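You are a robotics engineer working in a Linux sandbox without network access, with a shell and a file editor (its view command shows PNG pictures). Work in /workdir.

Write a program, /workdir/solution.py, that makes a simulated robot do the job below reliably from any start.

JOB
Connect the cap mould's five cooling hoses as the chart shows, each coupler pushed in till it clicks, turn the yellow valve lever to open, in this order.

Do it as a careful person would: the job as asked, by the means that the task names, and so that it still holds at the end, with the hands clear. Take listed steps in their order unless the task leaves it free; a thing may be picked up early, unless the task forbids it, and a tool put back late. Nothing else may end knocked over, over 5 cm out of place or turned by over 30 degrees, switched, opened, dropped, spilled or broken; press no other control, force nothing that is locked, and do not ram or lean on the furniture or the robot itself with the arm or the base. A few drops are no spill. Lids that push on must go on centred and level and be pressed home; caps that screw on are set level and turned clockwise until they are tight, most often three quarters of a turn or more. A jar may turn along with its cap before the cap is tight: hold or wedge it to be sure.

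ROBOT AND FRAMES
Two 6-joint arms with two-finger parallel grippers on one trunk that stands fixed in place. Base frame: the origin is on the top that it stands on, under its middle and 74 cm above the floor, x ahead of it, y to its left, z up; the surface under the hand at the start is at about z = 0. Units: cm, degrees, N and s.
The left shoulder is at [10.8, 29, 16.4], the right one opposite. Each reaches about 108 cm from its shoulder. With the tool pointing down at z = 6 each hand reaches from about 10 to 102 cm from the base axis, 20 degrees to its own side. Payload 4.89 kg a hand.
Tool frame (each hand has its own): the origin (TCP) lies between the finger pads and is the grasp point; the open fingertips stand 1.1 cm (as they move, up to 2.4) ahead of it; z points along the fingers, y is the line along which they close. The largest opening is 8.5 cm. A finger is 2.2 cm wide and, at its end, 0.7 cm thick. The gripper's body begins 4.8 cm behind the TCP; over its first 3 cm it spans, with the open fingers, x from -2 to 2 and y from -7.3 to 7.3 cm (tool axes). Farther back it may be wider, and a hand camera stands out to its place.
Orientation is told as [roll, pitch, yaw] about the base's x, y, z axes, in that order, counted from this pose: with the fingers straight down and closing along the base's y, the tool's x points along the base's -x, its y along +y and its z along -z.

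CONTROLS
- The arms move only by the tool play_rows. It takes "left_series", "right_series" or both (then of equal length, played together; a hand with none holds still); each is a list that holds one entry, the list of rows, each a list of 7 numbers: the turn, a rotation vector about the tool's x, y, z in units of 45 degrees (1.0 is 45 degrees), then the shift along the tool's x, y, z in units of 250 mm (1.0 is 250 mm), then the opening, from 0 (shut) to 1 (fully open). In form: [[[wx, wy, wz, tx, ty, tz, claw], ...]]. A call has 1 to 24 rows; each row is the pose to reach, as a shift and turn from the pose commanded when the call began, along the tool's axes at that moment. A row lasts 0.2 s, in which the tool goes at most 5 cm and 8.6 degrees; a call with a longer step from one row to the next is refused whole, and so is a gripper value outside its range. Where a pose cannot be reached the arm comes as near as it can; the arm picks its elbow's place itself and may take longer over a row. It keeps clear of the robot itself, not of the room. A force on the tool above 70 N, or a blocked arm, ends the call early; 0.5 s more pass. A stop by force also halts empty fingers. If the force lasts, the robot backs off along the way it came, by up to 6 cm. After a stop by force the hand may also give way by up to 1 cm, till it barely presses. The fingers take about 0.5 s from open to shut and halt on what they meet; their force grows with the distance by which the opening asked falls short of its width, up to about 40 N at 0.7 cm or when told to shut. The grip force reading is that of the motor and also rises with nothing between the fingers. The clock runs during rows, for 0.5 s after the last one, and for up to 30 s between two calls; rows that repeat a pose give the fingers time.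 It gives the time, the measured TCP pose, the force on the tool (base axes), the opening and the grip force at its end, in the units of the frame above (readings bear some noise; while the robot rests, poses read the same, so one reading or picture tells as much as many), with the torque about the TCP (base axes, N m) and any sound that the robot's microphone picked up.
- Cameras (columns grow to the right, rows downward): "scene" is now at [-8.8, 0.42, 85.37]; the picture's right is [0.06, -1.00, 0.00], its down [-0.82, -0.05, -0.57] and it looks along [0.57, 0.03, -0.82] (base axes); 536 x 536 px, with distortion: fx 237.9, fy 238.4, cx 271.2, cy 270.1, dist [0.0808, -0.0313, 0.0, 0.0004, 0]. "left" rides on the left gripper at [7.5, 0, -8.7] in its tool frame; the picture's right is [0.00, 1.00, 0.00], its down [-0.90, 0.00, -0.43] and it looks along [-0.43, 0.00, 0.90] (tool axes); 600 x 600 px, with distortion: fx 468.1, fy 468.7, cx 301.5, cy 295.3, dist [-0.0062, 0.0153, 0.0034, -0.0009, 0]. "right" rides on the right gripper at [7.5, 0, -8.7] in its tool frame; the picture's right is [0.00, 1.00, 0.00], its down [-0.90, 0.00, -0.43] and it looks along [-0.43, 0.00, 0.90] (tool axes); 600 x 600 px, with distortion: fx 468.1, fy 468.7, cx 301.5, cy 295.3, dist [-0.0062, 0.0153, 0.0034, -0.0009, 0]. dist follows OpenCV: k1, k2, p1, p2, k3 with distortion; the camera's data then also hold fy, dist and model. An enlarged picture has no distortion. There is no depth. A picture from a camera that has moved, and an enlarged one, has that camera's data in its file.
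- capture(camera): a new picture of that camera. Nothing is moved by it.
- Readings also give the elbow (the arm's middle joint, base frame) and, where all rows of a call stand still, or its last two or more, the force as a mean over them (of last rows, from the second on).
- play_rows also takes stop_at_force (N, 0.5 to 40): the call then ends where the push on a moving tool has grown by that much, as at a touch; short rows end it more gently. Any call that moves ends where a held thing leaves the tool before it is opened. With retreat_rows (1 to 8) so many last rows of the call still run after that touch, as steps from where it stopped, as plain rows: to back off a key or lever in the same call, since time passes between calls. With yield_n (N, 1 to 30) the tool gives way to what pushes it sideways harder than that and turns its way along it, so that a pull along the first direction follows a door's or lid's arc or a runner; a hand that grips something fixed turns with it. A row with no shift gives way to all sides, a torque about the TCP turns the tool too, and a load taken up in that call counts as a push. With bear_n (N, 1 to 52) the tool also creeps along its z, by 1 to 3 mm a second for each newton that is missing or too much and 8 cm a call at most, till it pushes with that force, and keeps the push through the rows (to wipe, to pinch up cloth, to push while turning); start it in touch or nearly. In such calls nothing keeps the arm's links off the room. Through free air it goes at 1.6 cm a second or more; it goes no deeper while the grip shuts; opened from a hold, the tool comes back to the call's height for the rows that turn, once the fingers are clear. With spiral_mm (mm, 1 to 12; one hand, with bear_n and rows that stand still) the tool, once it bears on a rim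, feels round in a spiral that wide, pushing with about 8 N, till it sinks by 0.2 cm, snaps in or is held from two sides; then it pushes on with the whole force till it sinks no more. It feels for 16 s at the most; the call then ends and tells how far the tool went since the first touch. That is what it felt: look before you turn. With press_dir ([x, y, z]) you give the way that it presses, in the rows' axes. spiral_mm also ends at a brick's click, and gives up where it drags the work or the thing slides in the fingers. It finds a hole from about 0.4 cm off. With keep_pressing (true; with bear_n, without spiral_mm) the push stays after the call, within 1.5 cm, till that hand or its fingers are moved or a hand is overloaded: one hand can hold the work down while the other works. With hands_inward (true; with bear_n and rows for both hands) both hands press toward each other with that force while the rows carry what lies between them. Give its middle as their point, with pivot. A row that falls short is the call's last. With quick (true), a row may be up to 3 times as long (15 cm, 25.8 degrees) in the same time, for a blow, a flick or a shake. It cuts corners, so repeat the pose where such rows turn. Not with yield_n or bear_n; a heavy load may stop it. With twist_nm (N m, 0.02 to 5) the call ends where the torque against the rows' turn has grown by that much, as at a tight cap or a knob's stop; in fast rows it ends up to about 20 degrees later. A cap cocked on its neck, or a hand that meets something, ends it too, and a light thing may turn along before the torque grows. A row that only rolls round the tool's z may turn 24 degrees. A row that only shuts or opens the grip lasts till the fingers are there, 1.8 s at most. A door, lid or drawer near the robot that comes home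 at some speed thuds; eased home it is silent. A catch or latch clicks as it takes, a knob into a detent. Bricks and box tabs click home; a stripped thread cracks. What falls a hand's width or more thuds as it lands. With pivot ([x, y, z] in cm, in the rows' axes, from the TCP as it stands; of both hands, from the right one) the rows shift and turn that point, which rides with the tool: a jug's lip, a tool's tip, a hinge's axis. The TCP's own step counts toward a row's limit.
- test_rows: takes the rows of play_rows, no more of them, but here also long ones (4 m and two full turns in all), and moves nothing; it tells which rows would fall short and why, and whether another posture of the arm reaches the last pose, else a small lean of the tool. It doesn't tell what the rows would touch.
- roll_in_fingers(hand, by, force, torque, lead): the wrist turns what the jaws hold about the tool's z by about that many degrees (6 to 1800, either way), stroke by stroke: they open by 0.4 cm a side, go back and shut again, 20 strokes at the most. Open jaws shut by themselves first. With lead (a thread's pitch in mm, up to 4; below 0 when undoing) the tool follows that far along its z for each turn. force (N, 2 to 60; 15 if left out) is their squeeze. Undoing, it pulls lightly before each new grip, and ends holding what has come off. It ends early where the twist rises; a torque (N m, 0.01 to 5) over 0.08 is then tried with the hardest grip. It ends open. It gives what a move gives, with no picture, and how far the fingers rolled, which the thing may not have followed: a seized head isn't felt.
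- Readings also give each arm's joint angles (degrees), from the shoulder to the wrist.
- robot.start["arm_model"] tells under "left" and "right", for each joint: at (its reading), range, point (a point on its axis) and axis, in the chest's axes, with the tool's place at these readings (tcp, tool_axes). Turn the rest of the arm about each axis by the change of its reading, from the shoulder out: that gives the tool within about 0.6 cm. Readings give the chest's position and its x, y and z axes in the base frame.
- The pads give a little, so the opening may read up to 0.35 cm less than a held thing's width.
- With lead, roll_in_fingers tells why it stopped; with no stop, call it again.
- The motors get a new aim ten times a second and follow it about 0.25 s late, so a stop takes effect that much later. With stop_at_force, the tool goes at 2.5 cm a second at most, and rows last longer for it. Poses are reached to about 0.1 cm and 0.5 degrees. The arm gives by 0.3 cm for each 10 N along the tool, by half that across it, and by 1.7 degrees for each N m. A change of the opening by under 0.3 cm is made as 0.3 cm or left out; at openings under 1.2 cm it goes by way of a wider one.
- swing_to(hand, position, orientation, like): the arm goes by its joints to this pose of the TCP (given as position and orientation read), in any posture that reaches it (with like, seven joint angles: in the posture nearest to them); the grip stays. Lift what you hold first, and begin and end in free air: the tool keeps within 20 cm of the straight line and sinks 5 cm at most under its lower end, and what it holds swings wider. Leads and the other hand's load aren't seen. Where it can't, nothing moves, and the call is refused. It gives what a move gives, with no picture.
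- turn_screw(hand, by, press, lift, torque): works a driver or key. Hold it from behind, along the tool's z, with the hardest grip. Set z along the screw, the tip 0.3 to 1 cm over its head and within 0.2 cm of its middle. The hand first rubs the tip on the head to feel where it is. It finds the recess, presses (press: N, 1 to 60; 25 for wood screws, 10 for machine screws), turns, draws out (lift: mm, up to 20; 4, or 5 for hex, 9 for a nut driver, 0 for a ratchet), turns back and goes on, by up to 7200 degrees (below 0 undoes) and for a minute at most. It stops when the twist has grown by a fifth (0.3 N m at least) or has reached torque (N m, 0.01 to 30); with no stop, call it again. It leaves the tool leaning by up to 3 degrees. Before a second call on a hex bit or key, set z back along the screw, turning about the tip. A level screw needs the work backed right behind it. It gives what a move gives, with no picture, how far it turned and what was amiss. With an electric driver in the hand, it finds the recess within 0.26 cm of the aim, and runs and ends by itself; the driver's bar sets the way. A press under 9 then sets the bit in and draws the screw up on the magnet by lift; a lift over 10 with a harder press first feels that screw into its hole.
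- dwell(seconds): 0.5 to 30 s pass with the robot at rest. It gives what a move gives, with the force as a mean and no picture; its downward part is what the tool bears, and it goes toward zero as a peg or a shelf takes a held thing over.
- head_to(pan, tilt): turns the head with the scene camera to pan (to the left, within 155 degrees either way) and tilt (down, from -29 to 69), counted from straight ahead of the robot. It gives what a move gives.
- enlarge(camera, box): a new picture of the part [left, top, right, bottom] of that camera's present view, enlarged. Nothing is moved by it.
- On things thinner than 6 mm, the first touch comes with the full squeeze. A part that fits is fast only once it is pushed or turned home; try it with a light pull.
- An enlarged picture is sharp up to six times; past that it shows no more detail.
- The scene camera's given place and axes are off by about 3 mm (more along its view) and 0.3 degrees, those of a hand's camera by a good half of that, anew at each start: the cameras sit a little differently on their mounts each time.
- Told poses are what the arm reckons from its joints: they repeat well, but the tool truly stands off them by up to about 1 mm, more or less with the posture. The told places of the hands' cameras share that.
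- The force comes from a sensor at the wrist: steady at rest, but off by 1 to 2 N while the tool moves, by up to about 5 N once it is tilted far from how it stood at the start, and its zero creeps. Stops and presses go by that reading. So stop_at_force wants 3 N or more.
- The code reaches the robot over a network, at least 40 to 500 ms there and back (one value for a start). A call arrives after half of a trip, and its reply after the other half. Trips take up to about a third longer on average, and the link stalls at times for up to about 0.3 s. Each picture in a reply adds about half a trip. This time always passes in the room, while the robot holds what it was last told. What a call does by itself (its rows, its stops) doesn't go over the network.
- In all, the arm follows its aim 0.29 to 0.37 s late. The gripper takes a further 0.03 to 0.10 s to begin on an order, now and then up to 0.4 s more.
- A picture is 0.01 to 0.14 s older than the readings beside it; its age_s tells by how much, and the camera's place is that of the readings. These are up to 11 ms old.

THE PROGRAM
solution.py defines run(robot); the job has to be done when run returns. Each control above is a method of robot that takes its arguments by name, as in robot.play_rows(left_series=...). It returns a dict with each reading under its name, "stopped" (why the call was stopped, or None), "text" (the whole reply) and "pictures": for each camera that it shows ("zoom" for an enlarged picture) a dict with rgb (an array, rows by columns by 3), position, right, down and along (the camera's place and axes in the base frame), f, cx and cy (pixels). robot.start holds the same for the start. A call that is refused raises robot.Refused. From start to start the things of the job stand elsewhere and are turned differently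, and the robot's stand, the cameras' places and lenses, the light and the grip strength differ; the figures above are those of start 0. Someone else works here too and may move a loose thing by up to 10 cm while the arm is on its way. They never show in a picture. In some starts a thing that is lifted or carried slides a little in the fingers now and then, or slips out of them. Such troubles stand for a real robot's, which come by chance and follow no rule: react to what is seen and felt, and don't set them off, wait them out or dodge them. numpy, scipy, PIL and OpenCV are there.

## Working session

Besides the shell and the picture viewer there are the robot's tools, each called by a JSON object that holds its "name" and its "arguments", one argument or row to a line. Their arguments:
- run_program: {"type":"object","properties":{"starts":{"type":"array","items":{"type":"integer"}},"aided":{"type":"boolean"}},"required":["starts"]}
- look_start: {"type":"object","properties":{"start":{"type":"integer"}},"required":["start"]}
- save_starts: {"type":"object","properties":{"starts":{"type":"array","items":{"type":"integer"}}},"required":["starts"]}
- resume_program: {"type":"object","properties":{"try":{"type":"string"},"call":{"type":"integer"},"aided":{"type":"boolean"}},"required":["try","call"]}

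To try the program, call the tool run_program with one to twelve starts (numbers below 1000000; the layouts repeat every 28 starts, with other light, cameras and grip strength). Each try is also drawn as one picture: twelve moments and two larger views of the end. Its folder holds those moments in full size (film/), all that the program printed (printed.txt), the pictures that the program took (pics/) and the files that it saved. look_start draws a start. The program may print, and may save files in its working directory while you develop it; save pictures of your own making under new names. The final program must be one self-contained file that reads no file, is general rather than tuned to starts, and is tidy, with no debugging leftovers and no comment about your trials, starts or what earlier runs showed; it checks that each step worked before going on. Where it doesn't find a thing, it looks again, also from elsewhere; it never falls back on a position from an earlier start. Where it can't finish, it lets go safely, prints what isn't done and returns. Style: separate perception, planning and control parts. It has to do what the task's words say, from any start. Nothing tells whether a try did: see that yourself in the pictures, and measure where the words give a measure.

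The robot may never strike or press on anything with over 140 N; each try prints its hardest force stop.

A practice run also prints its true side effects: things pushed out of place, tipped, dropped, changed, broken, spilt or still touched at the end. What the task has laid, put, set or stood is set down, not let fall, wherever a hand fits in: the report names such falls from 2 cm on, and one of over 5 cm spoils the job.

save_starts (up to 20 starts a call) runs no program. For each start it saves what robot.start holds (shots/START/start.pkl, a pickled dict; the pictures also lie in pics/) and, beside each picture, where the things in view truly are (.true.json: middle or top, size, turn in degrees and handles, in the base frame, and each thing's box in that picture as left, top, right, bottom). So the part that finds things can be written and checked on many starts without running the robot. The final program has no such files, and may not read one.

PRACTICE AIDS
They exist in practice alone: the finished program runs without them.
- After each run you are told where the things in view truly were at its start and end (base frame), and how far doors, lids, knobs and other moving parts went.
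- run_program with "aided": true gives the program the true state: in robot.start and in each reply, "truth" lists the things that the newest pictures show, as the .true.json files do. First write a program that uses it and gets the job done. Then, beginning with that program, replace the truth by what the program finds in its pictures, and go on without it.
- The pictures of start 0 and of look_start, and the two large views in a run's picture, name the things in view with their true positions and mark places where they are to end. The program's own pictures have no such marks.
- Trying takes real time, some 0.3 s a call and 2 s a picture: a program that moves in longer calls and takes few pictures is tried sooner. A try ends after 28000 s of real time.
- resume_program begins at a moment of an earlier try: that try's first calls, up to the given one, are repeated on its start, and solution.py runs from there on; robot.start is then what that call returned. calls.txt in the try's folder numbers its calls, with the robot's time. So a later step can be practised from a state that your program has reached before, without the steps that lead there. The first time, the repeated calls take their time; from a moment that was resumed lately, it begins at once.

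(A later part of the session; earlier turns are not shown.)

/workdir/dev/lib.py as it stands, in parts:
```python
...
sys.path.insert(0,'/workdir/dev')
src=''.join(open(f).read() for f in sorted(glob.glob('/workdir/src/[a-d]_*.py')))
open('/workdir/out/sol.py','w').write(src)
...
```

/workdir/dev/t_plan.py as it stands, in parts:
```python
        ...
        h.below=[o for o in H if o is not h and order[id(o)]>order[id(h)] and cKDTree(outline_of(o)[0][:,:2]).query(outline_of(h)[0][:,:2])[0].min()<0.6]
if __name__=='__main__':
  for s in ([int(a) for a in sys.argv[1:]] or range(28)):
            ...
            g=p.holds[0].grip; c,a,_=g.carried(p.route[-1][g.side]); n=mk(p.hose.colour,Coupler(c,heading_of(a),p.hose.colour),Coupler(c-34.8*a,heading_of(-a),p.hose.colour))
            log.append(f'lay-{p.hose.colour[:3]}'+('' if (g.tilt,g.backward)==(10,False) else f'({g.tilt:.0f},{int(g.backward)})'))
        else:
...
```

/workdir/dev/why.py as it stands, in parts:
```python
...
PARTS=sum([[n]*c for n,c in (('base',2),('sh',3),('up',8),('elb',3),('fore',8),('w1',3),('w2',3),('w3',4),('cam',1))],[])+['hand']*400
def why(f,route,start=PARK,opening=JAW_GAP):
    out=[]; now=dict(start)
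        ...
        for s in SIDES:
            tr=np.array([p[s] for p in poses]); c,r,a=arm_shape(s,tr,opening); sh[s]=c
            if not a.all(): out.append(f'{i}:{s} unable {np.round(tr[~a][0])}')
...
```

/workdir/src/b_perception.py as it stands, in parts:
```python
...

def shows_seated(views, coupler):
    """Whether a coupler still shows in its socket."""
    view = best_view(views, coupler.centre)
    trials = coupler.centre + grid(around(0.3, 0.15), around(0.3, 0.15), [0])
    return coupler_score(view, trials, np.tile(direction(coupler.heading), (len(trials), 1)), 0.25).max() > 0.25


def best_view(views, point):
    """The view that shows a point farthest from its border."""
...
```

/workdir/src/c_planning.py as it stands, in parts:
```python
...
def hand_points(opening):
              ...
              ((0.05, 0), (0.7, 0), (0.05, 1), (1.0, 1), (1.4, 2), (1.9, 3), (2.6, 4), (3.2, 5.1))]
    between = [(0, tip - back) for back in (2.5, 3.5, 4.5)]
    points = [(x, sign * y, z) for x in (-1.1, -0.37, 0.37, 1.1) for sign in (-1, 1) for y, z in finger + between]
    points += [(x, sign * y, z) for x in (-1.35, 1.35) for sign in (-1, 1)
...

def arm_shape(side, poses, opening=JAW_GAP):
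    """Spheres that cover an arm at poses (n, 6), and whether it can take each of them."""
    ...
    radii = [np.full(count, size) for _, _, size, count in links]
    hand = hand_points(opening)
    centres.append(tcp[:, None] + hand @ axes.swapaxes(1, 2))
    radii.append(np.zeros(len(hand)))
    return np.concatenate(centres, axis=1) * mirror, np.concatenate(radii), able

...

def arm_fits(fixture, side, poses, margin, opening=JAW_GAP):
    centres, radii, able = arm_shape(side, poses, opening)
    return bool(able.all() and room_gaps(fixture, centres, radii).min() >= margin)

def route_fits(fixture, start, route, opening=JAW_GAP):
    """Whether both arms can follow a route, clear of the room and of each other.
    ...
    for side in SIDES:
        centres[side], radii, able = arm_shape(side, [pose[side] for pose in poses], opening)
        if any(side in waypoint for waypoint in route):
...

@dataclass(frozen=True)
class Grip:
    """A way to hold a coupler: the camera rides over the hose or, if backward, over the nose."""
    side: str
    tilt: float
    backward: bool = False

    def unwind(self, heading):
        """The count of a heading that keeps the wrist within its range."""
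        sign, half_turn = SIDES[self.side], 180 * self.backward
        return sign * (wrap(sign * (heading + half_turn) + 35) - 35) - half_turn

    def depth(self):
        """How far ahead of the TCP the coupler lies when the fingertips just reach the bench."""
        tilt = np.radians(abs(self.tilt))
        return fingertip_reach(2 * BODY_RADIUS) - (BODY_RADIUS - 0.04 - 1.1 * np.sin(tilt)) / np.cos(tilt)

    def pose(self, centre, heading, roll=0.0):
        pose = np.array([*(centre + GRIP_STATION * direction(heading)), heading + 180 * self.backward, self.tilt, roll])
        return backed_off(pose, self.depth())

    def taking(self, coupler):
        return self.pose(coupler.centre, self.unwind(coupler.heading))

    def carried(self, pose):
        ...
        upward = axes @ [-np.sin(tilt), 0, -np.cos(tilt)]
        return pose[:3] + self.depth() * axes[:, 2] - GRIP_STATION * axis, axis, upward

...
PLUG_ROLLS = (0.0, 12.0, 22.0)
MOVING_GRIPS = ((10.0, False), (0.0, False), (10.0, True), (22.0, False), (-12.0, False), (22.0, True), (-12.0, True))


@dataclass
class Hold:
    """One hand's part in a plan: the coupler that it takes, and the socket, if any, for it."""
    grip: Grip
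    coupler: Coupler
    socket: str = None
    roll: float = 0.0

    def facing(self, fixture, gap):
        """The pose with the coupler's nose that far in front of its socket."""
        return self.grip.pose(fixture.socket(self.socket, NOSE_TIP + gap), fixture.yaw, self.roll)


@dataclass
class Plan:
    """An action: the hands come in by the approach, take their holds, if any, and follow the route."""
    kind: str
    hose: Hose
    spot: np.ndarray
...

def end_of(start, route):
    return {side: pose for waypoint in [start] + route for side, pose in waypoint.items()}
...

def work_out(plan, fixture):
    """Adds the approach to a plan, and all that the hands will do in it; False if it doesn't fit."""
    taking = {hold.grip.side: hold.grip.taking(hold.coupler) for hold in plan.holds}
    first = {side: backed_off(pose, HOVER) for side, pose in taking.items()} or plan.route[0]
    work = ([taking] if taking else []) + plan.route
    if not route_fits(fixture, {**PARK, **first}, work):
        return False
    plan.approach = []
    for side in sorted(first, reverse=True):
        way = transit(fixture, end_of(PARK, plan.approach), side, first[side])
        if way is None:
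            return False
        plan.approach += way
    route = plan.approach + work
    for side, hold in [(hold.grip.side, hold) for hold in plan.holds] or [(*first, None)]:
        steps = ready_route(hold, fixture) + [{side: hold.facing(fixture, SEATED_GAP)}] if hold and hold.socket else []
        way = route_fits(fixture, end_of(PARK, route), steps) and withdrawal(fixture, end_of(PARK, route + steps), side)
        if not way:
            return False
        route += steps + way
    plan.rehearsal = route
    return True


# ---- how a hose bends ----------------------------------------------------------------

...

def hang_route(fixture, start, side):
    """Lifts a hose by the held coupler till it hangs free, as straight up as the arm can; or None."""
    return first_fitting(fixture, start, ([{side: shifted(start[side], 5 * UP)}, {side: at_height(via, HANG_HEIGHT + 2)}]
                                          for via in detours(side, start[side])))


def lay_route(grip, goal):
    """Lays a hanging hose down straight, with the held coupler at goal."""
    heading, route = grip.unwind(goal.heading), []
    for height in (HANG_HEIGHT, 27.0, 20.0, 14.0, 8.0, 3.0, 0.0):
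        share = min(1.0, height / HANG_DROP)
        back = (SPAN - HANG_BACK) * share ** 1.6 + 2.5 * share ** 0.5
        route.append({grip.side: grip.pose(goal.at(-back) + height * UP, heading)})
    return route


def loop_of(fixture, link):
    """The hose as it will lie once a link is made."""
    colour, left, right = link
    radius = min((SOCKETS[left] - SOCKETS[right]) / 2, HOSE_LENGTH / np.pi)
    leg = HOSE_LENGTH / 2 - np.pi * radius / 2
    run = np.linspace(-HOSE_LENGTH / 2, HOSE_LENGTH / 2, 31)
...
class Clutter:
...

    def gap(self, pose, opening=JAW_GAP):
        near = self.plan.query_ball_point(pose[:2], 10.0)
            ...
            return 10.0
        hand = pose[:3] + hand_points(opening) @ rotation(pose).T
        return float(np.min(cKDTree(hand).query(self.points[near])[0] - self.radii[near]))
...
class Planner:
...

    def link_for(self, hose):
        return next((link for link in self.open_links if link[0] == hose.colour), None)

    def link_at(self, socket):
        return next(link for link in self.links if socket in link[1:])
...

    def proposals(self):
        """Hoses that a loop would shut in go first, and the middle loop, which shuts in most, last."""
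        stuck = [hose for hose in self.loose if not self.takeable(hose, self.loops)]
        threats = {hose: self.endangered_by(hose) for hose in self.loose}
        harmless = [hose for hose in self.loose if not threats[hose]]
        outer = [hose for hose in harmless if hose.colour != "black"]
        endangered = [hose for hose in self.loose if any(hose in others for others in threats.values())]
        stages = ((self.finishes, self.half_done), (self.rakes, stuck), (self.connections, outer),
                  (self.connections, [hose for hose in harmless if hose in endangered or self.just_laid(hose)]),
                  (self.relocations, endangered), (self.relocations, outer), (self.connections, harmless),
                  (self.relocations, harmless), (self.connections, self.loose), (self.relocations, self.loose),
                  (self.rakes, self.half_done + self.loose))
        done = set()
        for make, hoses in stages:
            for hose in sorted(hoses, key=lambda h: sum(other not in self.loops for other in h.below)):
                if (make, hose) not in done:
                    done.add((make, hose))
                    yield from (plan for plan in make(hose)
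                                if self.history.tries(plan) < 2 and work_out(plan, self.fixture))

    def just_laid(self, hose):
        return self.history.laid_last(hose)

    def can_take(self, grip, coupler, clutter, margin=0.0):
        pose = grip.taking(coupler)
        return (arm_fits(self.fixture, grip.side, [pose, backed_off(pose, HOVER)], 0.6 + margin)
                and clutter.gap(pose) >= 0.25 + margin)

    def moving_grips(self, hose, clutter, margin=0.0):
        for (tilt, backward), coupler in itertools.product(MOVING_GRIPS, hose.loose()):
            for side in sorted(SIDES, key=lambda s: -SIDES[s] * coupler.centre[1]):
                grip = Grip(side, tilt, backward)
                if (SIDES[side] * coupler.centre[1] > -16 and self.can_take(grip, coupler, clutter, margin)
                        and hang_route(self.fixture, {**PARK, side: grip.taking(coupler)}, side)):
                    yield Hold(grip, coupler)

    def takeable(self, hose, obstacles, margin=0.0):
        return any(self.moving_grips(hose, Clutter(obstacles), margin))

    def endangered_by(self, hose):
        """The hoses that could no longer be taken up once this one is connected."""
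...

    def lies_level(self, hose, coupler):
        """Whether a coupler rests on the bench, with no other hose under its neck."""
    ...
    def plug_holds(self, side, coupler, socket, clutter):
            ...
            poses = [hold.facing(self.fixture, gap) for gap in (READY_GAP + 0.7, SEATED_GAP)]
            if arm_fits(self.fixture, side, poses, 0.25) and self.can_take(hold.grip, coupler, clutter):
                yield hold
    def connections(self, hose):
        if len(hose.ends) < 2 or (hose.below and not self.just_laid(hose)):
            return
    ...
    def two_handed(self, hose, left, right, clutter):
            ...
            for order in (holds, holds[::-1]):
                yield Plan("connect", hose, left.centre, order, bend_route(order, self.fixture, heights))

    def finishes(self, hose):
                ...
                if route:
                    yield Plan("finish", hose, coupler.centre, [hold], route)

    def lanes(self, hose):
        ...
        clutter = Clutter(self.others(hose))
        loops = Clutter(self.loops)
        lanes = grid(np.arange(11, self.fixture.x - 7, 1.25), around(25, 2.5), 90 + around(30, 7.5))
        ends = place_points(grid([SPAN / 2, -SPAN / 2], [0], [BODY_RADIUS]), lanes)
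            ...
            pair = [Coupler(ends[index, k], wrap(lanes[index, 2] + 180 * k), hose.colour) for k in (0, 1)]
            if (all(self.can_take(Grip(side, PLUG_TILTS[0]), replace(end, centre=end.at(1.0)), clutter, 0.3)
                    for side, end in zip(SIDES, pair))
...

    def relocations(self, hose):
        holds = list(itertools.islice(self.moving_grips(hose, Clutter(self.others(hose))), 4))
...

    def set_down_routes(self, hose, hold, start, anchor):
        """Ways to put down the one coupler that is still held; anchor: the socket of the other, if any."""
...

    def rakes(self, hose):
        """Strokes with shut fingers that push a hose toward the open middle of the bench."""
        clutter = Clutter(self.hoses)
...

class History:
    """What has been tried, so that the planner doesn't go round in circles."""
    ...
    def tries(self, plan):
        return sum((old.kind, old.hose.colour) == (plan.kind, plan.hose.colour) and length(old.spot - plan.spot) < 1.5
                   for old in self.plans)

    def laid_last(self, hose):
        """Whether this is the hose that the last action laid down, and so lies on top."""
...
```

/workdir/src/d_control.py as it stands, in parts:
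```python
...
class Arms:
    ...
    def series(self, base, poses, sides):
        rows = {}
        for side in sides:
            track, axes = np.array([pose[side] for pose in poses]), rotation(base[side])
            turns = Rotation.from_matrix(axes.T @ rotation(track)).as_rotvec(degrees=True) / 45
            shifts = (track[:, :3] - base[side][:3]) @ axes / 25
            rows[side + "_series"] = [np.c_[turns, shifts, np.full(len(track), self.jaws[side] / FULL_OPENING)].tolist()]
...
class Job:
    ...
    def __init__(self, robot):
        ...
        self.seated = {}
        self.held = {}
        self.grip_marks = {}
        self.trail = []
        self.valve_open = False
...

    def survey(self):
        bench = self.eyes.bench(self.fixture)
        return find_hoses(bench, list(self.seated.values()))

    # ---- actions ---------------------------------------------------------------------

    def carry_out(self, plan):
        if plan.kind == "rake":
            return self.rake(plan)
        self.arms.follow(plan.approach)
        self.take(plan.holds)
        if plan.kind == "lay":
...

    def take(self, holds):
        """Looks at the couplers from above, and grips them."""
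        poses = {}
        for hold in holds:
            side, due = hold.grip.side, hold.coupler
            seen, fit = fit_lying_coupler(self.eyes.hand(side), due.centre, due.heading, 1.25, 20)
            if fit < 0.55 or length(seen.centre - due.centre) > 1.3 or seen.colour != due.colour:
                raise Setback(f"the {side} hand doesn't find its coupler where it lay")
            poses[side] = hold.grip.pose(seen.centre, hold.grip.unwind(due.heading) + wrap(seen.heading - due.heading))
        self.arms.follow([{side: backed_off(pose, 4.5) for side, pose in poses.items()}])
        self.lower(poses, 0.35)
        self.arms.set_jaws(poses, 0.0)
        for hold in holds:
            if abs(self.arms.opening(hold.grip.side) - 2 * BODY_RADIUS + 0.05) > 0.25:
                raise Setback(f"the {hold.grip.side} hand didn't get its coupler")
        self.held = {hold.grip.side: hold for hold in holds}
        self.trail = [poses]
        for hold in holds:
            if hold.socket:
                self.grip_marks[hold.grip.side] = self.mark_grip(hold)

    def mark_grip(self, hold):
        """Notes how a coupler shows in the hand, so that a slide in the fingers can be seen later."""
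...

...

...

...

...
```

View /workdir/out/t.png

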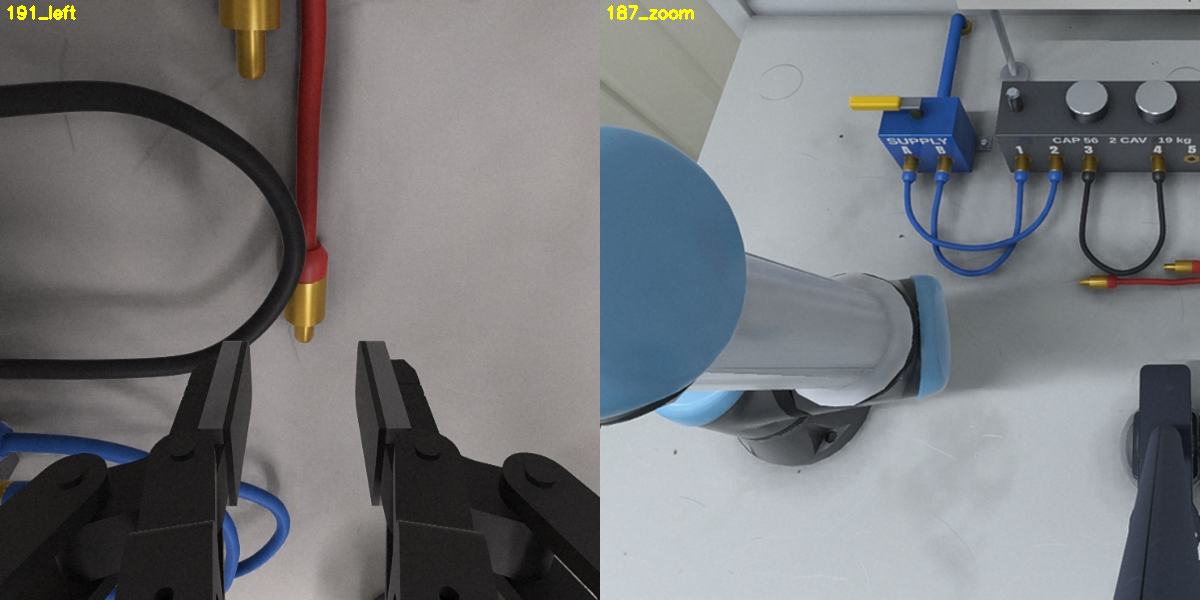

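```bash
cd /workdir; cat > dev/ed.py <<'E'
def sub(path, old, new):
    s=open(path).read(); assert s.count(old)==1, (path, s.count(old), old[:70]); open(path,'w').write(s.replace(old,new))
def cut(path, first, last, new=''):
    """replace from the start of `first` up to (not including) `last`"""
    s=open(path).read(); a=s.index(first); b=s.index(last,a) if last else len(s); open(path,'w').write(s[:a]+new+s[b:])
A,P,C,D,Z=['/workdir/src/'+n for n in ('a_head.py','b_perception.py','c_planning.py','d_control.py','z_debug.py')]
E
python3 - <<'E'
import sys; sys.path.insert(0,'dev')
from ed import *
cut(P,'def shows_seated','def best_view','''def shows_seated(views, coupler):
    """Whether a coupler's brass body shows in front of its socket."""
    body = np.array([coupler.at(station) + 0.6 * UP for station in (-1.0, -0.7, -0.4)])
    return best_view(views, coupler.centre).read("brass", body).mean() > 0.15


''')
sub(C,"    between = [(0, tip - back) for back in (2.5, 3.5, 4.5)]\n","    between = [(half / 3, tip - back) for back in (0.5, 1.5, 2.5, 3.5, 4.5)]\n")
sub(C,'''    """A way to hold a coupler: the camera rides over the hose or, if backward, over the nose."""
    side: str
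    tilt: float
    backward: bool = False
''','''    """A way to hold a coupler: the camera rides over the hose or, if backward, over the nose.

    A station behind the collar grips the hose instead.
    """
    side: str
    tilt: float
    backward: bool = False
    station: float = GRIP_STATION

    def on_coupler(self):
        return self.station > COLLAR_BACK

    def width(self):
        return 2 * (BODY_RADIUS if self.on_coupler() else HOSE_RADIUS)
''')
sub(C,"np.array([*(centre + GRIP_STATION * direction(heading)),","np.array([*(centre + self.station * direction(heading)),")
sub(C,'''    def taking(self, coupler):
        return self.pose(coupler.centre, self.unwind(coupler.heading))
''','''    def taking(self, coupler, roll=0.0):
        return self.pose(coupler.centre, self.unwind(coupler.heading), roll)
''')
sub(C,"axes[:, 2] - GRIP_STATION * axis, axis, upward","axes[:, 2] - self.station * axis, axis, upward")
sub(C,'''MOVING_GRIPS = ((10.0, False), (0.0, False), (10.0, True), (22.0, False), (-12.0, False), (22.0, True), (-12.0, True))
''','''MOVING_GRIPS = ((10.0, False), (0.0, False), (10.0, True), (22.0, False), (-12.0, False), (22.0, True), (-12.0, True))


def handles(hose):
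    """Groups of places to grip a loose hose, from its couplers toward its middle.

    A place is a station with the coupler as it would lie if the hose ran straight from there.
    """
    yield [(GRIP_STATION, end) for end in hose.ends]
    for distance in range(3, len(hose.line) // 2 + 1):
        station, places = COLLAR_BACK - distance, []
        for line in (hose.line, hose.line[::-1]):
            heading = heading_of(line[distance - 3] - line[distance + 3])
            centre = line[distance] * [1, 1, 0] + BODY_RADIUS * UP - station * direction(heading)
            places.append((station, Coupler(centre, heading, hose.colour)))
        yield places
''')
sub(C,'''    """One hand's part in a plan: the coupler that it takes, and the socket, if any, for it."""
    grip: Grip
    coupler: Coupler
    socket: str = None
    roll: float = 0.0

''','''    """One hand's part in a plan: the coupler that it takes, and the socket, if any, for it.

    roll: how far the hand leans sideways at a socket.
    """
    grip: Grip
    coupler: Coupler
    socket: str = None
    roll: float = 0.0

    def spot(self):
        return self.coupler.at(self.grip.station)

    def taking(self):
        return self.grip.taking(self.coupler, self.roll if self.coupler.socket else 0.0)

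''')
cut(C,'@dataclass\nclass Plan:','def end_of','''@dataclass
class Plan:
    """An action: the hands come in by the approach, take their holds and follow the route."""
    kind: str
    hose: Hose
    holds: list
    route: list
    approach: list = None
    rehearsal: list = None


''')
cut(C,'def work_out','# ---- how a hose bends','''def work_out(plan, fixture):
    """Adds the approach to a plan, and all that the hands will do in it; False if it doesn't fit."""
    taking = {hold.grip.side: hold.taking() for hold in plan.holds}
    hovering = {side: backed_off(pose, HOVER) for side, pose in taking.items()}
    if not route_fits(fixture, {**PARK, **hovering}, [taking] + plan.route):
        return False
    plan.approach = []
    for side in sorted(hovering, reverse=True):
        way = transit(fixture, end_of(PARK, plan.approach), side, hovering[side])
        if way is None:
            return False
        plan.approach += way
    route = plan.approach + [taking] + plan.route
    for hold in plan.holds:
        side = hold.grip.side
        steps = ready_route(hold, fixture) + [{side: hold.facing(fixture, SEATED_GAP)}] if hold.socket else []
        way = route_fits(fixture, end_of(PARK, route), steps) and withdrawal(fixture, end_of(PARK, route + steps), side)
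        if not way:
            return False
        route += steps + way
    plan.rehearsal = route
    return True


''')
cut(C,'def hang_route','def loop_of','''def hang_route(fixture, start, side):
    """Lifts what a hand holds till the hose hangs free, as straight up as the arm can; or None."""
    lifts = (shifted(start[side], 5 * UP), backed_off(start[side], HOVER))
    return first_fitting(fixture, start, ([{side: lift}, {side: at_height(via, HANG_HEIGHT + 2)}]
                                          for lift in lifts if route_fits(fixture, start, [{side: lift}])
                                          for via in detours(side, lift)))


def lay_route(grip, goal):
    """Lays a hanging hose down straight, with the coupler next to the hand at goal."""
    leading = GRIP_STATION - grip.station
    drop, shortening = HANG_DROP - leading, SPAN - HANG_BACK - 0.8 * leading
    route = []
    for height in (HANG_HEIGHT, *(drop * np.array([1.0, 0.75, 0.53, 0.3, 0.11, 0.0]))):
        share = min(1.0, height / drop)
        back = shortening * share ** 1.6 + 2.5 * share ** 0.5
        route.append({grip.side: grip.pose(goal.at(-back) + height * UP, grip.unwind(goal.heading))})
    return route


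''')
sub(C,"    def gap(self, pose, opening=JAW_GAP):","    def gap(self, pose):")
sub(C,"hand = pose[:3] + hand_points(opening) @ rotation(pose).T","hand = pose[:3] + HAND @ rotation(pose).T")
sub(C,'''def arm_shape(side, poses, opening=JAW_GAP):''','''HAND = hand_points(JAW_GAP)


def arm_shape(side, poses):''')
sub(C,'''    hand = hand_points(opening)
    centres.append(tcp[:, None] + hand @ axes.swapaxes(1, 2))
    radii.append(np.zeros(len(hand)))
''','''    centres.append(tcp[:, None] + HAND @ axes.swapaxes(1, 2))
    radii.append(np.zeros(len(HAND)))
''')
sub(C,'''def arm_fits(fixture, side, poses, margin, opening=JAW_GAP):
    centres, radii, able = arm_shape(side, poses, opening)''','''def arm_fits(fixture, side, poses, margin):
    centres, radii, able = arm_shape(side, poses)''')
sub(C,"def route_fits(fixture, start, route, opening=JAW_GAP):","def route_fits(fixture, start, route):")
sub(C,"arm_shape(side, [pose[side] for pose in poses], opening)","arm_shape(side, [pose[side] for pose in poses])")
cut(C,'    def proposals(self):','    def lies_level','''    def proposals(self):
        """Hoses that a loop would shut in go first, and the middle loop, which shuts in most, last."""
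        ease = {hose: self.ease(hose, self.loops) for hose in self.loose}
        threats = {hose: [other for other in self.loose if other is not hose
                          and self.ease(other, self.loops + [loop_of(self.fixture, self.link_for(hose))]) < ease[other]]
                   for hose in self.loose}
        awkward = [hose for hose in self.loose if not ease[hose]]
        harmless = [hose for hose in self.loose if not threats[hose]]
        outer = [hose for hose in harmless if hose.colour != "black"]
        endangered = [hose for hose in self.loose if any(hose in others for others in threats.values())]
        stages = ((self.finishes, self.half_done), (self.unpluggings, self.half_done),
                  (self.relocations, awkward), (self.connections, outer),
                  (self.connections, [hose for hose in harmless if hose in endangered or self.history.laid_last(hose)]),
                  (self.relocations, endangered), (self.relocations, outer), (self.connections, harmless),
                  (self.relocations, harmless), (self.connections, self.loose), (self.relocations, self.loose))
        done = set()
        for make, hoses in stages:
            for hose in sorted(hoses, key=lambda h: sum(other not in self.loops for other in h.below)):
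                if (make, hose) not in done:
                    done.add((make, hose))
                    yield from (plan for plan in make(hose)
                                if self.history.tries(plan) < 2 and work_out(plan, self.fixture))

    def can_take(self, hold, clutter, margin=0.0):
        pose = hold.taking()
        return (clutter.gap(pose) >= 0.25 + margin
                and arm_fits(self.fixture, hold.grip.side, [pose, backed_off(pose, HOVER)], 0.6 + margin))

    def moving_holds(self, places, clutter, margin=0.0):
        """Holds by which one hand can lift a hose from one of some places."""
        for (tilt, backward), (station, coupler) in itertools.product(MOVING_GRIPS, places):
            across = coupler.at(station)[1]
            for side in sorted(SIDES, key=lambda s: -SIDES[s] * across):
                hold = Hold(Grip(side, tilt, backward, station), coupler)
                if (SIDES[side] * across > -16 and self.can_take(hold, clutter, margin)
                        and hang_route(self.fixture, {**PARK, side: hold.taking()}, side)):
                    yield hold

    def ease(self, hose, obstacles):
        """2 if a hose can well be taken by a coupler, 1 if only between them, else 0."""
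        clutter = Clutter(obstacles)
        hold = next((hold for places in handles(hose) for hold in self.moving_holds(places, clutter, 0.6)), None)
        return 0 if hold is None else 1 + hold.grip.on_coupler()

''')
sub(C,"and self.can_take(hold.grip, coupler, clutter):","and self.can_take(hold, clutter):")
sub(C,"(hose.below and not self.just_laid(hose))","(hose.below and not self.history.laid_last(hose))")
sub(C,'Plan("connect", hose, left.centre, order,','Plan("connect", hose, order,')
sub(C,'Plan("finish", hose, coupler.centre, [hold], route)','Plan("finish", hose, [hold], route)')
sub(C,"self.can_take(Grip(side, PLUG_TILTS[0]), replace(end, centre=end.at(1.0)), clutter, 0.3)","self.can_take(Hold(Grip(side, PLUG_TILTS[0]), replace(end, centre=end.at(1.0))), clutter, 0.3)")
cut(C,'    def relocations(self, hose):','    def set_down_routes','''    def lays(self, hose, holds, lanes):
        for lane, hold in itertools.product(lanes, holds):
            side, lift = hold.grip.side, []
            if hold.coupler.socket:
                lift = [{side: shifted(hold.taking(), (SEATED_GAP - READY_GAP) * direction(self.fixture.yaw))}]
            for route in self.lay_routes(hold.grip, end_of({**PARK, side: hold.taking()}, lift), lane):
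                yield Plan("lay", hose, [hold], lift + route)

    def relocations(self, hose):
        """Plans to lay a loose hose where both hands can take it."""
        clutter, lanes = Clutter(self.others(hose)), None
        choices = (list(itertools.islice(self.moving_holds(places, clutter), 4)) for places in handles(hose))
        for holds in itertools.islice(filter(None, choices), 6):
            lanes = list(itertools.islice(self.lanes(hose), 8)) if lanes is None else lanes
            yield from self.lays(hose, holds, lanes)

    def unpluggings(self, hose):
        """Plans to start afresh with a hose whose free coupler can't be brought to its socket."""
        seated, clutter = hose.plugged()[0], Clutter(self.others(hose))
        holds = [replace(hold, socket=None) for side in SIDES
                 for hold in itertools.islice(self.plug_holds(side, seated, seated.socket, clutter), 2)]
        return self.lays(hose, holds, itertools.islice(self.lanes(hose), 8))

''')
cut(C,'\n    def rakes(self, hose):','class History','\n\n')
sub(C,'''        return sum((old.kind, old.hose.colour) == (plan.kind, plan.hose.colour) and length(old.spot - plan.spot) < 1.5
                   for old in self.plans)
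''','''        return sum((old.kind, old.hose.colour) == (plan.kind, plan.hose.colour)
                   and all(any(length(hold.spot() - other.spot()) < 1.5 for other in old.holds) for hold in plan.holds)
                   for old in self.plans)
''')
sub(C,'''    def link_for(self, hose):
        return next(''','''    def link_for(self, hose):
        if hose.plugged():
            return self.link_at(hose.plugged()[0].socket)
        return next(''')
sub(C,"        loops = Clutter(self.loops)\n","        loops = Clutter([loop for loop in self.loops if loop is not hose])\n")
E
cat > dev/sim.py <<'E'
from t_plan import *
def draw(f,H,title=''):
    k=4.2; im=np.full((int(58*k),int(106*k),3),235,np.uint8); P=lambda p:(int((53-p[1])*k),int((54-p[0])*k))
    for b,col in ((MOULD,(90,90,90)),(SUPPLY,(200,80,0)),(RETURN,(0,0,200))): cv2.rectangle(im,P(f.world(np.array(b[0]))),P(f.world(np.array(b[1]))),col,-1)
    for y in(42,-42): cv2.circle(im,P((6,y)),int(7.5*k),(160,160,160),-1)
    cv2.circle(im,P((0,0)),int(5.5*k),(60,60,60),-1); cv2.line(im,P((54,f.y-60.5)),P((-4,f.y-60.5)),(0,0,0),2)
    for h in H:
        col={'blue':(255,60,0),'red':(0,0,255),'black':(0,0,0)}[h.colour]
        cv2.polylines(im,[np.array([P(p) for p in h.line])],False,col,2)
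        for e in h.ends: cv2.line(im,P(e.at(-1.5)),P(e.at(1.5)),(0,170,220),6)
    cv2.putText(im,title,(3,14),0,0.5,(0,120,0),2); cv2.rectangle(im,(0,0),(im.shape[1]-1,im.shape[0]-1),(0,0,0)); return im
def free(f,h):
    p,r=outline_of(h)
    return (room_gaps(f,p,r).min()>0 and length(p[:,None,:2]-[[6,42],[6,-42]]).min()>8.5 and p[:,0].min()>-5 and f.local(p)[:,1].max()<60)
def shove(f,h,rng,dist=10,turn=15):
    for _ in range(50):
        d=direction(rng.uniform(0,360))*rng.uniform(0.4,1)*dist; a=rng.uniform(-turn,turn); m=(h.ends[0].centre+h.ends[1].centre)/2+d; hd=h.ends[0].heading+a
        n=mk(h.colour,Coupler(m+17.4*direction(hd),wrap(hd),h.colour),Coupler(m-17.4*direction(hd),wrap(hd+180),h.colour))
        if free(f,n): return n
    return h
def simulate(s,noise=0.,n=18,rng=None,shoves=0,jitter=0):
    f,H=true_scene(s)
    if jitter: H=[shove(f,h,rng,jitter,5) for h in H]
    order={id(h):i for i,h in enumerate(H)}; keep=list(H); hist=History(); log=[]; ims=[]
    when=set(rng.choice(7,shoves,replace=False)) if shoves else ()
    for k in range(n):
        if k in when:
            L=[h for h in H if not h.plugged()]
            if L:
                h=L[rng.integers(len(L))]; m=shove(f,h,rng); H[H.index(h)]=m; keep.append(m); order[id(m)]=9.5+k; log.append('*')
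        cross(H,order); P=Planner(f,LINKS,H,hist)
        if not P.open_links: log.append('DONE'); break
        p=next(P.proposals(),None)
        ims.append(draw(f,H,f'{s}.{k} '+(p.kind+' '+p.hose.colour if p else 'none')))
        if p is None: log.append('STUCK'); break
        hist.plans.append(p); H.remove(p.hose)
        if p.kind=='connect':
            hist.plans.clear(); n=loop_of(f,P.link_for(p.hose)); log.append(''.join(h.socket+('' if h.roll==0 else f'({h.roll:.0f})') for h in p.holds))
        else:
            g=p.holds[0].grip; c,a,_=g.carried(p.route[-1][g.side]); b=direction(heading_of(a)+(rng.normal()*noise if noise else 0))
            n=mk(p.hose.colour,Coupler(c,heading_of(a),p.hose.colour),Coupler(c-34.8*b,heading_of(-b),p.hose.colour))
            log.append(f'lay-{p.hose.colour[:3]}'+('' if (g.tilt,g.backward)==(10,False) else f'({g.tilt:.0f},{int(g.backward)})')+('' if g.on_coupler() else f'[{g.station:.0f}]'))
        H.append(n); keep.append(n); order[id(n)]=10+k
    return log,ims
def one(seed):
    t=time.time(); log,ims=simulate(seed%28,noise=2.,rng=np.random.default_rng(seed),shoves=0 if seed<28 else 2,jitter=0 if seed<28 else 2.5)
    return seed,log,ims,time.time()-t
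if __name__=='__main__':
    if sys.argv[1]=='show':
        A=[]
        for s in map(int,sys.argv[2:]):
            _,log,ims,_=one(s); print(s,*log); A+=(ims[-8:]+[ims[-1]*0]*9)[:8]
        mosaic(A,4)
    else:
        import multiprocessing as mp
        bad=[]
        with mp.Pool(2) as pool:
            for seed,log,ims,t in pool.imap(one,range(int(sys.argv[1]),int(sys.argv[2]))):
                if len(sys.argv)>3 or log[-1]!='DONE' or len(log)>14: print(seed,seed%28,*log,'%.0fs'%t,flush=True)
                if log[-1]!='DONE': bad.append(ims[-1]); cv2.putText(bad[-1],str(seed),(3,34),0,0.5,(0,0,200),2)
        print(len(bad),'failed')
        if bad: mosaic(bad[:16],4)
E
cd dev; sed -i 's/,opening=JAW_GAP//; s/,tr,opening)/,tr)/' why.py; export OMP_NUM_THREADS=1 OPENBLAS_NUM_THREADS=1; time python3 sim.py 0 28 all
```

```text
0 0 C6 B1 lay-blu(0,0) A2 lay-red D5 lay-bla 34 DONE 3s
1 1 C6 lay-blu B1 lay-red D5 lay-blu A2 34 DONE 3s
2 2 C6 lay-blu B1 lay-red(22,0) D5 lay-blu A2 lay-bla 34 DONE 3s
3 3 lay-red(0,0) lay-red C6 lay-blu(22,0) B1 lay-blu A2 lay-red D(-12)5 lay-bla 34 DONE 5s
4 4 lay-red C6 lay-blu(10,1) B1 lay-red D5 lay-blu A2 lay-bla 34 DONE 4s
5 5 lay-red C6 lay-blu(10,1) B1 lay-red D5 lay-blu(-12,0) A2 34 DONE 3s
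6 6 lay-red C6 lay-blu B1 34 lay-blu lay-blu A2 lay-red(22,0)[-7] D5 DONE 6s
7 7 lay-red(0,0) C6 lay-blu(22,1) B1 lay-bla 34 lay-blu A2 lay-red D5 DONE 4s
8 8 C6 lay-red D5 lay-blu B1 lay-blu A2 34 DONE 3s
9 9 lay-blu B1 lay-red C6 lay-blu(-12,1) A2 lay-red D5 lay-bla 34 DONE 4s
10 10 lay-blu B1 lay-red C6 lay-blu A2 lay-red D5 lay-bla(0,0) 34 DONE 4s
11 11 C6 lay-blu(10,1) B1 lay-red D5 lay-blu(0,0) A2 34 DONE 3s
12 12 B1 lay-blu(-12,0) A2 lay-red C6 lay-red(0,0) D5 34 DONE 3s
13 13 lay-blu B1 lay-red C6 lay-blu A2 lay-red(-12,0) D5 34 DONE 3s
14 14 lay-blu B1 lay-blu A(12)2 lay-red[-7] C6 lay-red(22,0)[-15] lay-red(22,0) D5 lay-bla 34 DONE 9s
15 15 B1 lay-blu(10,1) lay-blu A2 lay-red C6 lay-red D5 34 DONE 4s
16 16 B1 lay-blu(10,1) A2 lay-red C6 lay-red D5 lay-bla 34 DONE 4s
17 17 B1 C6 lay-blu A2 lay-red[-5] D5 lay-bla 34 DONE 3s
18 18 B1 lay-blu(0,0) A2 lay-red C6 lay-red D5 lay-bla 34 DONE 4s
19 19 lay-blu[-5] B1 A2 lay-red C6 lay-red D5 lay-bla 34 DONE 4s
20 20 lay-blu B1 lay-red C6 lay-red D5 lay-blu A2 34 DONE 4s
21 21 lay-red[-8] B1 C6 A2 lay-red D5 34 DONE 4s
22 22 lay-blu lay-blu B1 lay-red(-12,0) C6 lay-blu(22,0)[-7] A2 lay-red[-5] D(-12)5 34 DONE 5s
23 23 C6 lay-blu B1 lay-red(22,0) D5 lay-blu A2 34 DONE 4s
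24 24 B1 lay-blu(-12,0) A2 lay-red(22,0) C6 lay-red(-12,0) D5 lay-bla 34 DONE 4s
25 25 B1 lay-blu A2 lay-red C6 lay-red D5 34 DONE 3s
26 26 C6 B1 lay-blu(10,1) A2 lay-red(22,0)[-9] D5 34 DONE 4s
27 27 lay-blu B1 lay-red C6 lay-blu A2 lay-red D5 lay-bla 34 DONE 5s
0 failed
real	0m55.882s
user	1m48.409s
sys	0m0.523s
```

```bash
cd /workdir/dev; export OMP_NUM_THREADS=1 OPENBLAS_NUM_THREADS=1; (python3 sim.py 28 308 > ../out/mc.txt 2>&1 &) ; sleep 3; cd ..; python3 - <<'E'
import sys; sys.path.insert(0,'dev')
from ed import *
sub(D,'''            for side in sides:
                error = self.pose[side] - base[side]
                if length(error[:3]) > 1.0 or length(error[3:]) > 5:
''','''            for side in sides:
                error = self.pose[side] - base[side]
                if not touch and (length(error[:3]) > 1.0 or length(error[3:]) > 5):
''')
sub(D,'''        self.held = {}
        self.grip_marks = {}
''','''        self.held = {}
        self.offsets = {}
''')
cut(D,'    def survey(self):','    # ---- actions','''    def survey(self):
        """Finds the hoses, and checks that the seated couplers are still in their sockets."""
        bench = self.eyes.bench(self.fixture)
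        if not all(shows_seated(bench.views, coupler) for coupler in self.seated.values()):
            self.eyes.turn_head()
            views, bench = bench.views, self.eyes.bench(self.fixture)
            self.seated = {name: coupler for name, coupler in self.seated.items()
                           if shows_seated(views, coupler) or shows_seated(bench.views, coupler)}
        return find_hoses(bench, list(self.seated.values()), self.links)

''')
sub(D,'''        if plan.kind == "rake":
            return self.rake(plan)
''','')
cut(D,'    def take(self, holds):','    def lower(self','''    def take(self, holds):
        """Goes down from over the holds and grips them."""
        poses = {hold.grip.side: self.aim(hold) for hold in holds}
        self.arms.follow([{side: backed_off(pose, 4.5) for side, pose in poses.items()}])
        self.lower(poses, 0.35)
        self.arms.set_jaws(poses, 0.0)
        for hold in holds:
            if not -0.35 < self.arms.opening(hold.grip.side) - hold.grip.width() < 0.2:
                raise Setback(f"the {hold.grip.side} hand didn't get its hold")
        self.held = {hold.grip.side: hold for hold in holds}
        self.trail = [poses]
        for side, hold in self.held.items():
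            if hold.socket:
                self.offsets[side] = held_offset(self.eyes.hand(side), *hold.grip.carried(self.arms.pose[side]))

    def aim(self, hold):
        """The pose for a hold; a coupler on the bench gets a close look first."""
        grip, due = hold.grip, hold.coupler
        if due.socket or not grip.on_coupler():
            return hold.taking()
        seen, fit = fit_lying_coupler(self.eyes.hand(grip.side), due.centre, due.heading, 1.25, 20)
        miss = length(seen.centre - due.centre)
        if fit < 0.35 + 0.2 * ramp(miss, 0.4, 0.8) or miss > 1.3 or seen.colour != due.colour:
            raise Setback(f"the {grip.side} hand doesn't find its coupler where it lay")
        return grip.pose(seen.centre, grip.unwind(due.heading) + wrap(seen.heading - due.heading))

''')
sub(D,'''        for side in self.held:
            if self.arms.opening(side) < 2 * BODY_RADIUS - 0.4:
                raise Setback(f"the coupler slipped from the {side} hand")
''','''        for side, hold in self.held.items():
            if self.arms.opening(side) < hold.grip.width() - 0.45:
                raise Setback(f"the {side} hand lost its hold")
''')
cut(D,"        offset, edges = self.grip_marks[side]","        def depth():",'''        centre, axis, upward = hold.grip.carried(self.arms.pose[side])
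        nose = centre + self.offsets[side] * np.cross(upward, axis) + NOSE_TIP * axis
        mouth = shifted(self.arms.pose[side], socket - nose)

''')
cut(D,"        push(14)\n","        if not self.arms.clicked:\n            raise",'''        push(14)
        if not self.arms.clicked and depth() > 0.6:
            push(30)
        if not self.arms.clicked:
            self.arms.feel_for_bore(side, inward)
        if not self.arms.clicked and depth() > 0.6:
            push(40)
''')
cut(D,"    def rake(self, plan):","    def open_valve")
sub(Z,'''_wrap(globals(), "brass_edges", lambda out, *a: _log("edges", out))\n''','')
sub(Z,'lambda out, b, seated: _log("SURVEY"','lambda out, b, seated, links: _log("SURVEY"')
E
sed -n '/def plug/,/def open_valve/p' src/d_control.py; sleep 500; cat out/mc.txt
```

```text
    def plug(self, hold):
        """Lines the held coupler up with its socket by sight, and pushes it in till it clicks."""
        side, inward = hold.grip.side, direction(self.fixture.yaw)
        self.carry(ready_route(hold, self.fixture), step=2.5)
        view = self.eyes.hand(side)
        socket = find_socket(view, self.fixture, hold.socket)
        if socket is None:
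            raise Setback(f"socket {hold.socket} isn't in sight")
        centre, axis, upward = hold.grip.carried(self.arms.pose[side])
        nose = centre + self.offsets[side] * np.cross(upward, axis) + NOSE_TIP * axis
        mouth = shifted(self.arms.pose[side], socket - nose)

        def depth():
            return (self.arms.pose[side] - mouth)[:3] @ inward

        def push(force):
            goal = shifted(self.arms.pose[side], (1.2 - SEATED_GAP - depth()) * inward)
            self.arms.follow([{side: goal}], step=0.15, touch=force)

        self.arms.follow([{side: shifted(mouth, -0.6 * inward)}], step=1.0)
        self.arms.clicked = False
        push(14)
        if not self.arms.clicked and depth() > 0.6:
            push(30)
        if not self.arms.clicked:
            self.arms.feel_for_bore(side, inward)
        if not self.arms.clicked and depth() > 0.6:
            push(40)
        if not self.arms.clicked:
            raise Setback(f"no click at socket {hold.socket}")
        self.seated[hold.socket] = seated_coupler(self.fixture, hold.socket, hold.coupler.colour)

    def open_valve(self):
29 1 lay-blu(22,0) * lay-red * C6 lay-blu lay-blu lay-blu lay-blu B1 lay-red D5 lay-blu A2 34 DONE 8s
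62 6 lay-red C6 lay-blu * B1 lay-blu * STUCK 4s
70 14 lay-blu B1 * lay-red * lay-blu A(12)2 lay-red(-12,1)[-7] C6 lay-red lay-red D5 lay-bla 34 DONE 8s
71 15 lay-blu(10,1) * B1 lay-blu * lay-red(22,0)[-5] C6 lay-bla(22,0) 34 STUCK 4s
75 19 lay-blu B1 lay-red * lay-red C6 lay-blu(0,0) * lay-blu A2 lay-red D5 lay-bla 34 DONE 6s
87 3 lay-red(10,1) lay-red * C6 lay-red * lay-blu B1 lay-blu[-5] A2 lay-red D(-12)5 lay-bla 34 DONE 5s
90 6 lay-red * lay-blu(22,1)[-5] C6 lay-blu B1 lay-bla * STUCK 6s
133 21 lay-blu B1 lay-red(22,1) * lay-red C6 lay-blu(0,0) * A2 34 STUCK 13s
134 22 * lay-blu B1 lay-red(-12,0) C6 lay-blu(22,0)[-9] * lay-blu lay-blu lay-blu lay-blu[-5] lay-blu[-5] A2 lay-red[-5] D(-12)5 34 DONE 7s
153 13 * lay-blu B1 lay-blu A2 lay-red * lay-red(-12,0) C6 STUCK 4s
154 14 lay-blu B1 lay-blu A(12)2 lay-red * lay-bla(22,0) * 34 STUCK 6s
161 21 * B1 C6 lay-blu * lay-blu A2 34 STUCK 8s
170 2 * lay-blu(0,0) B1 lay-red(0,0) * lay-red(10,1) C6 lay-bla 34 STUCK 4s
171 3 * lay-blu B1 lay-blu(22,0) A2 lay-bla(22,0) 34 * STUCK 4s
182 14 lay-blu B1 lay-blu * lay-red(22,0)[-5] * C6 lay-blu(-12,1) A(12)2 lay-bla 34 STUCK 6s
190 22 * lay-red(10,1) C6 * lay-blu(0,0)[-9] B1 lay-blu lay-blu lay-blu lay-blu[-5] A2 lay-red[-5] D(-12)5 34 DONE 5s
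209 13 * lay-red C6 lay-blu * lay-blu B1 lay-red(0,0) D5 STUCK 4s
215 19 lay-blu B1 lay-red * lay-blu A2 * lay-red[-6] lay-red C6 lay-red D5 lay-bla 34 DONE 6s
227 3 lay-red(0,0) lay-red lay-blu * B1 lay-red * lay-blu(22,0)[-5] A2 lay-red C6 lay-bla 34 STUCK 11s
230 6 lay-red C6 * lay-blu(-12,0) lay-blu B1 lay-blu * A2 lay-red(0,0) lay-red D(-12)5 lay-bla 34 DONE 6s
234 10 * lay-blu B1 lay-red * lay-blu A2 lay-red C6 lay-bla(22,0) 34 STUCK 12s
238 14 lay-blu B1 lay-blu A(12)2 * lay-red(-12,1)[-5] * lay-bla 34 STUCK 6s
```

```bash
cd /workdir; sleep 120; tail -n +23 out/mc.txt
```

```text
294 14 * lay-blu B1 lay-red[-6] C6 lay-blu * lay-blu(22,0) A(12)2 lay-red[-14] D5 lay-bla lay-bla 34 DONE 8s
14 failed
```

View /workdir/out/t.png

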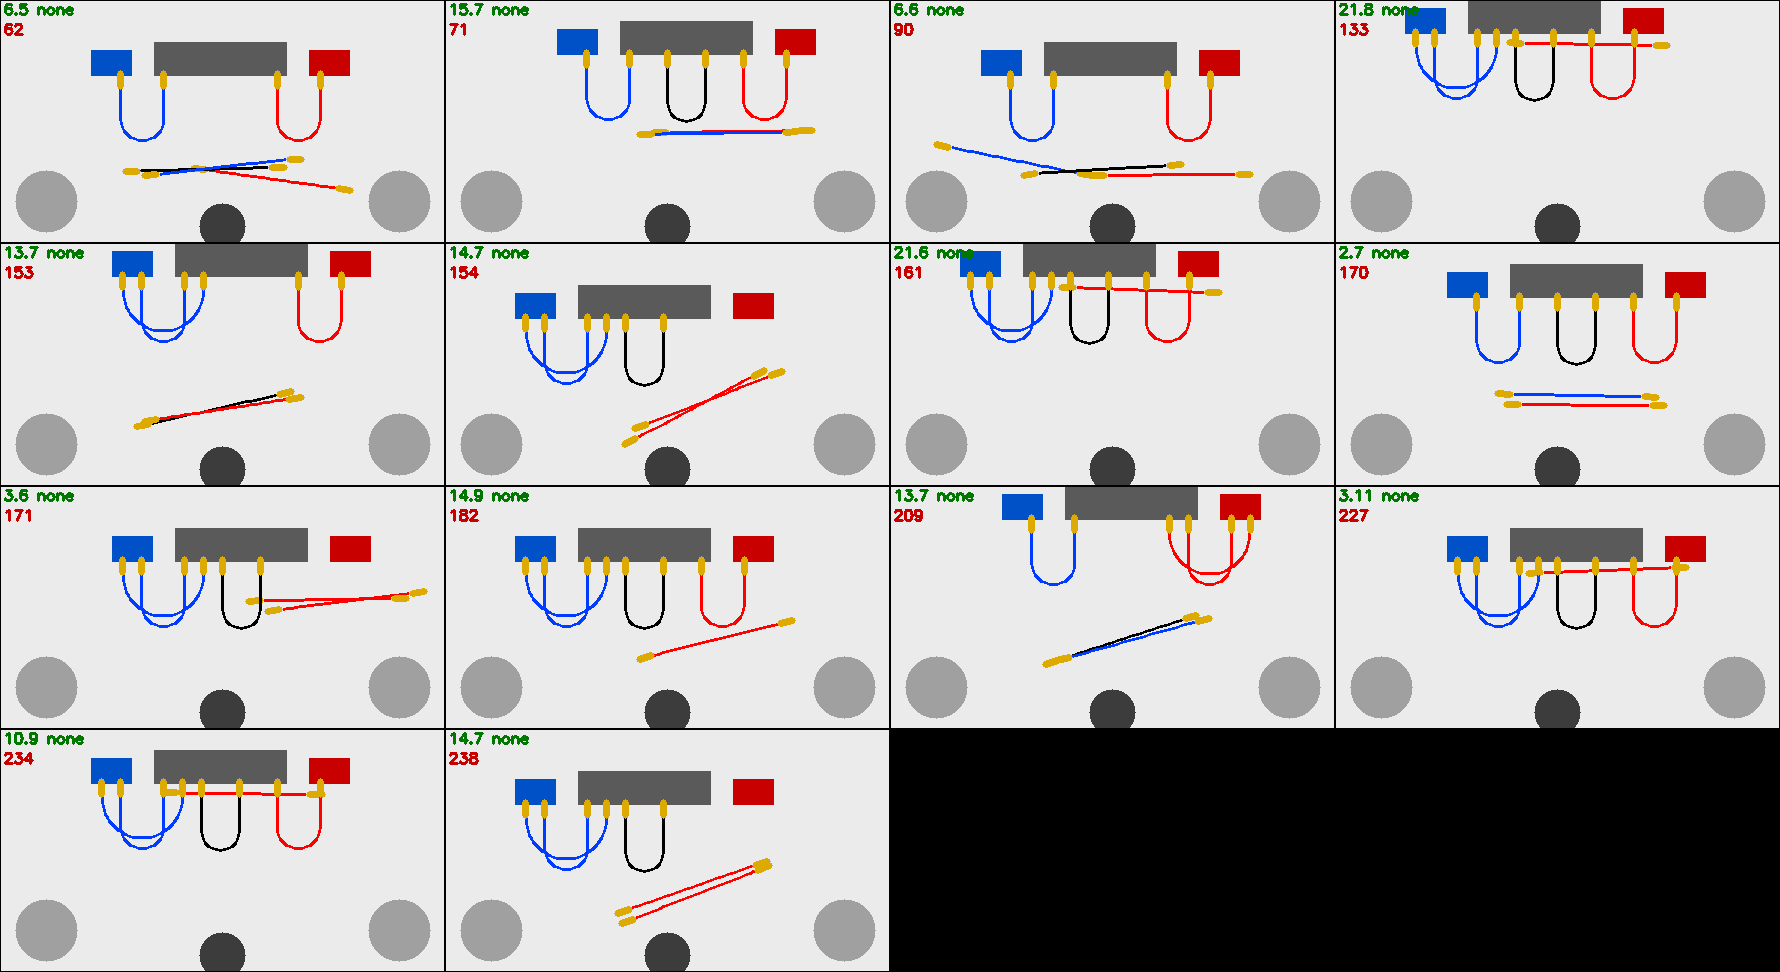

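```bash
cd /workdir/dev; export OMP_NUM_THREADS=1; cat > t_d.py <<'E'
from t_grips import *
import sim,sys
keep={}
old=sim.Planner
def spy(*a):
    keep['P']=old(*a); return keep['P']
sim.Planner=spy
for seed in map(int,sys.argv[1:]):
    print(sim.one(seed)[1]); P=keep['P']
    for h in P.loose:
        cl=Clutter(P.others(h))
        print(h.colour,[(np.round(e.centre[:2],1),round(float(e.heading))) for e in h.ends],'holds',[len(list(P.moving_holds(pl,cl))) for pl in handles(h)],'lanes',[[np.round(e.centre[:2]).tolist() for e in l] for l in itertools.islice(P.lanes(h),4)])
        L=list(itertools.islice(P.relocations(h),3)); 
        for p in L: print('   ',p.holds[0].grip,why(P.fixture,p.route,{**PARK,p.holds[0].grip.side:p.holds[0].taking()})[:4])
E
python3 t_d.py 182 62 90
```

```text
['lay-blu', 'B1', 'lay-blu', '*', 'lay-red(22,0)[-5]', '*', 'C6', 'lay-blu(-12,1)', 'A(12)2', 'lay-bla', '34', 'STUCK']
red [(array([13.2,  5.4]), 104), (array([ 21.6, -28.4]), -76)] holds [2, 6, 7, 6, 10, 9, 10, 10, 9, 9, 8, 8, 7, 0] lanes []
['lay-red', 'C6', 'lay-blu', '*', 'B1', 'lay-blu', '*', 'STUCK']
blue [(array([ 16. , -17.4]), -90), (array([12.3, 17.2]), 96)] holds [0, 0, 0, 0, 0, 0, 0, 0, 0, 0, 0, 0, 0, 0] lanes []
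black [(array([13.2, 21.7]), 92), (array([ 14.2, -13.1]), -88)] holds [0, 0, 0, 0, 0, 0, 0, 0, 0, 0, 0, 0, 0, 0] lanes []
red [(array([  8.9, -29. ]), -98), (array([13.8,  5.5]), 82)] holds [0, 0, 1, 1, 1, 1, 1, 1, 2, 7, 0, 0, 0, 0] lanes []
['lay-red', '*', 'lay-blu(22,1)[-5]', 'C6', 'lay-blu', 'B1', 'lay-bla', '*', 'STUCK']
blue [(array([19.3, 40.5]), 79), (array([12.4,  6.4]), -101)] holds [0, 0, 0, 0, 0, 0, 0, 0, 0, 1, 1, 1, 4, 4] lanes []
black [(array([12.5, 19.8]), 98), (array([ 14.7, -15. ]), -86)] holds [0, 0, 0, 0, 0, 0, 0, 0, 0, 0, 0, 0, 0, 0] lanes [[[11.0, 20.0], [16.0, -15.0]]]
red [(array([ 12.4, -31.4]), -90), (array([12.3,  3.4]), 90)] holds [0, 0, 0, 0, 1, 1, 1, 1, 1, 0, 0, 0, 0, 0] lanes []
```

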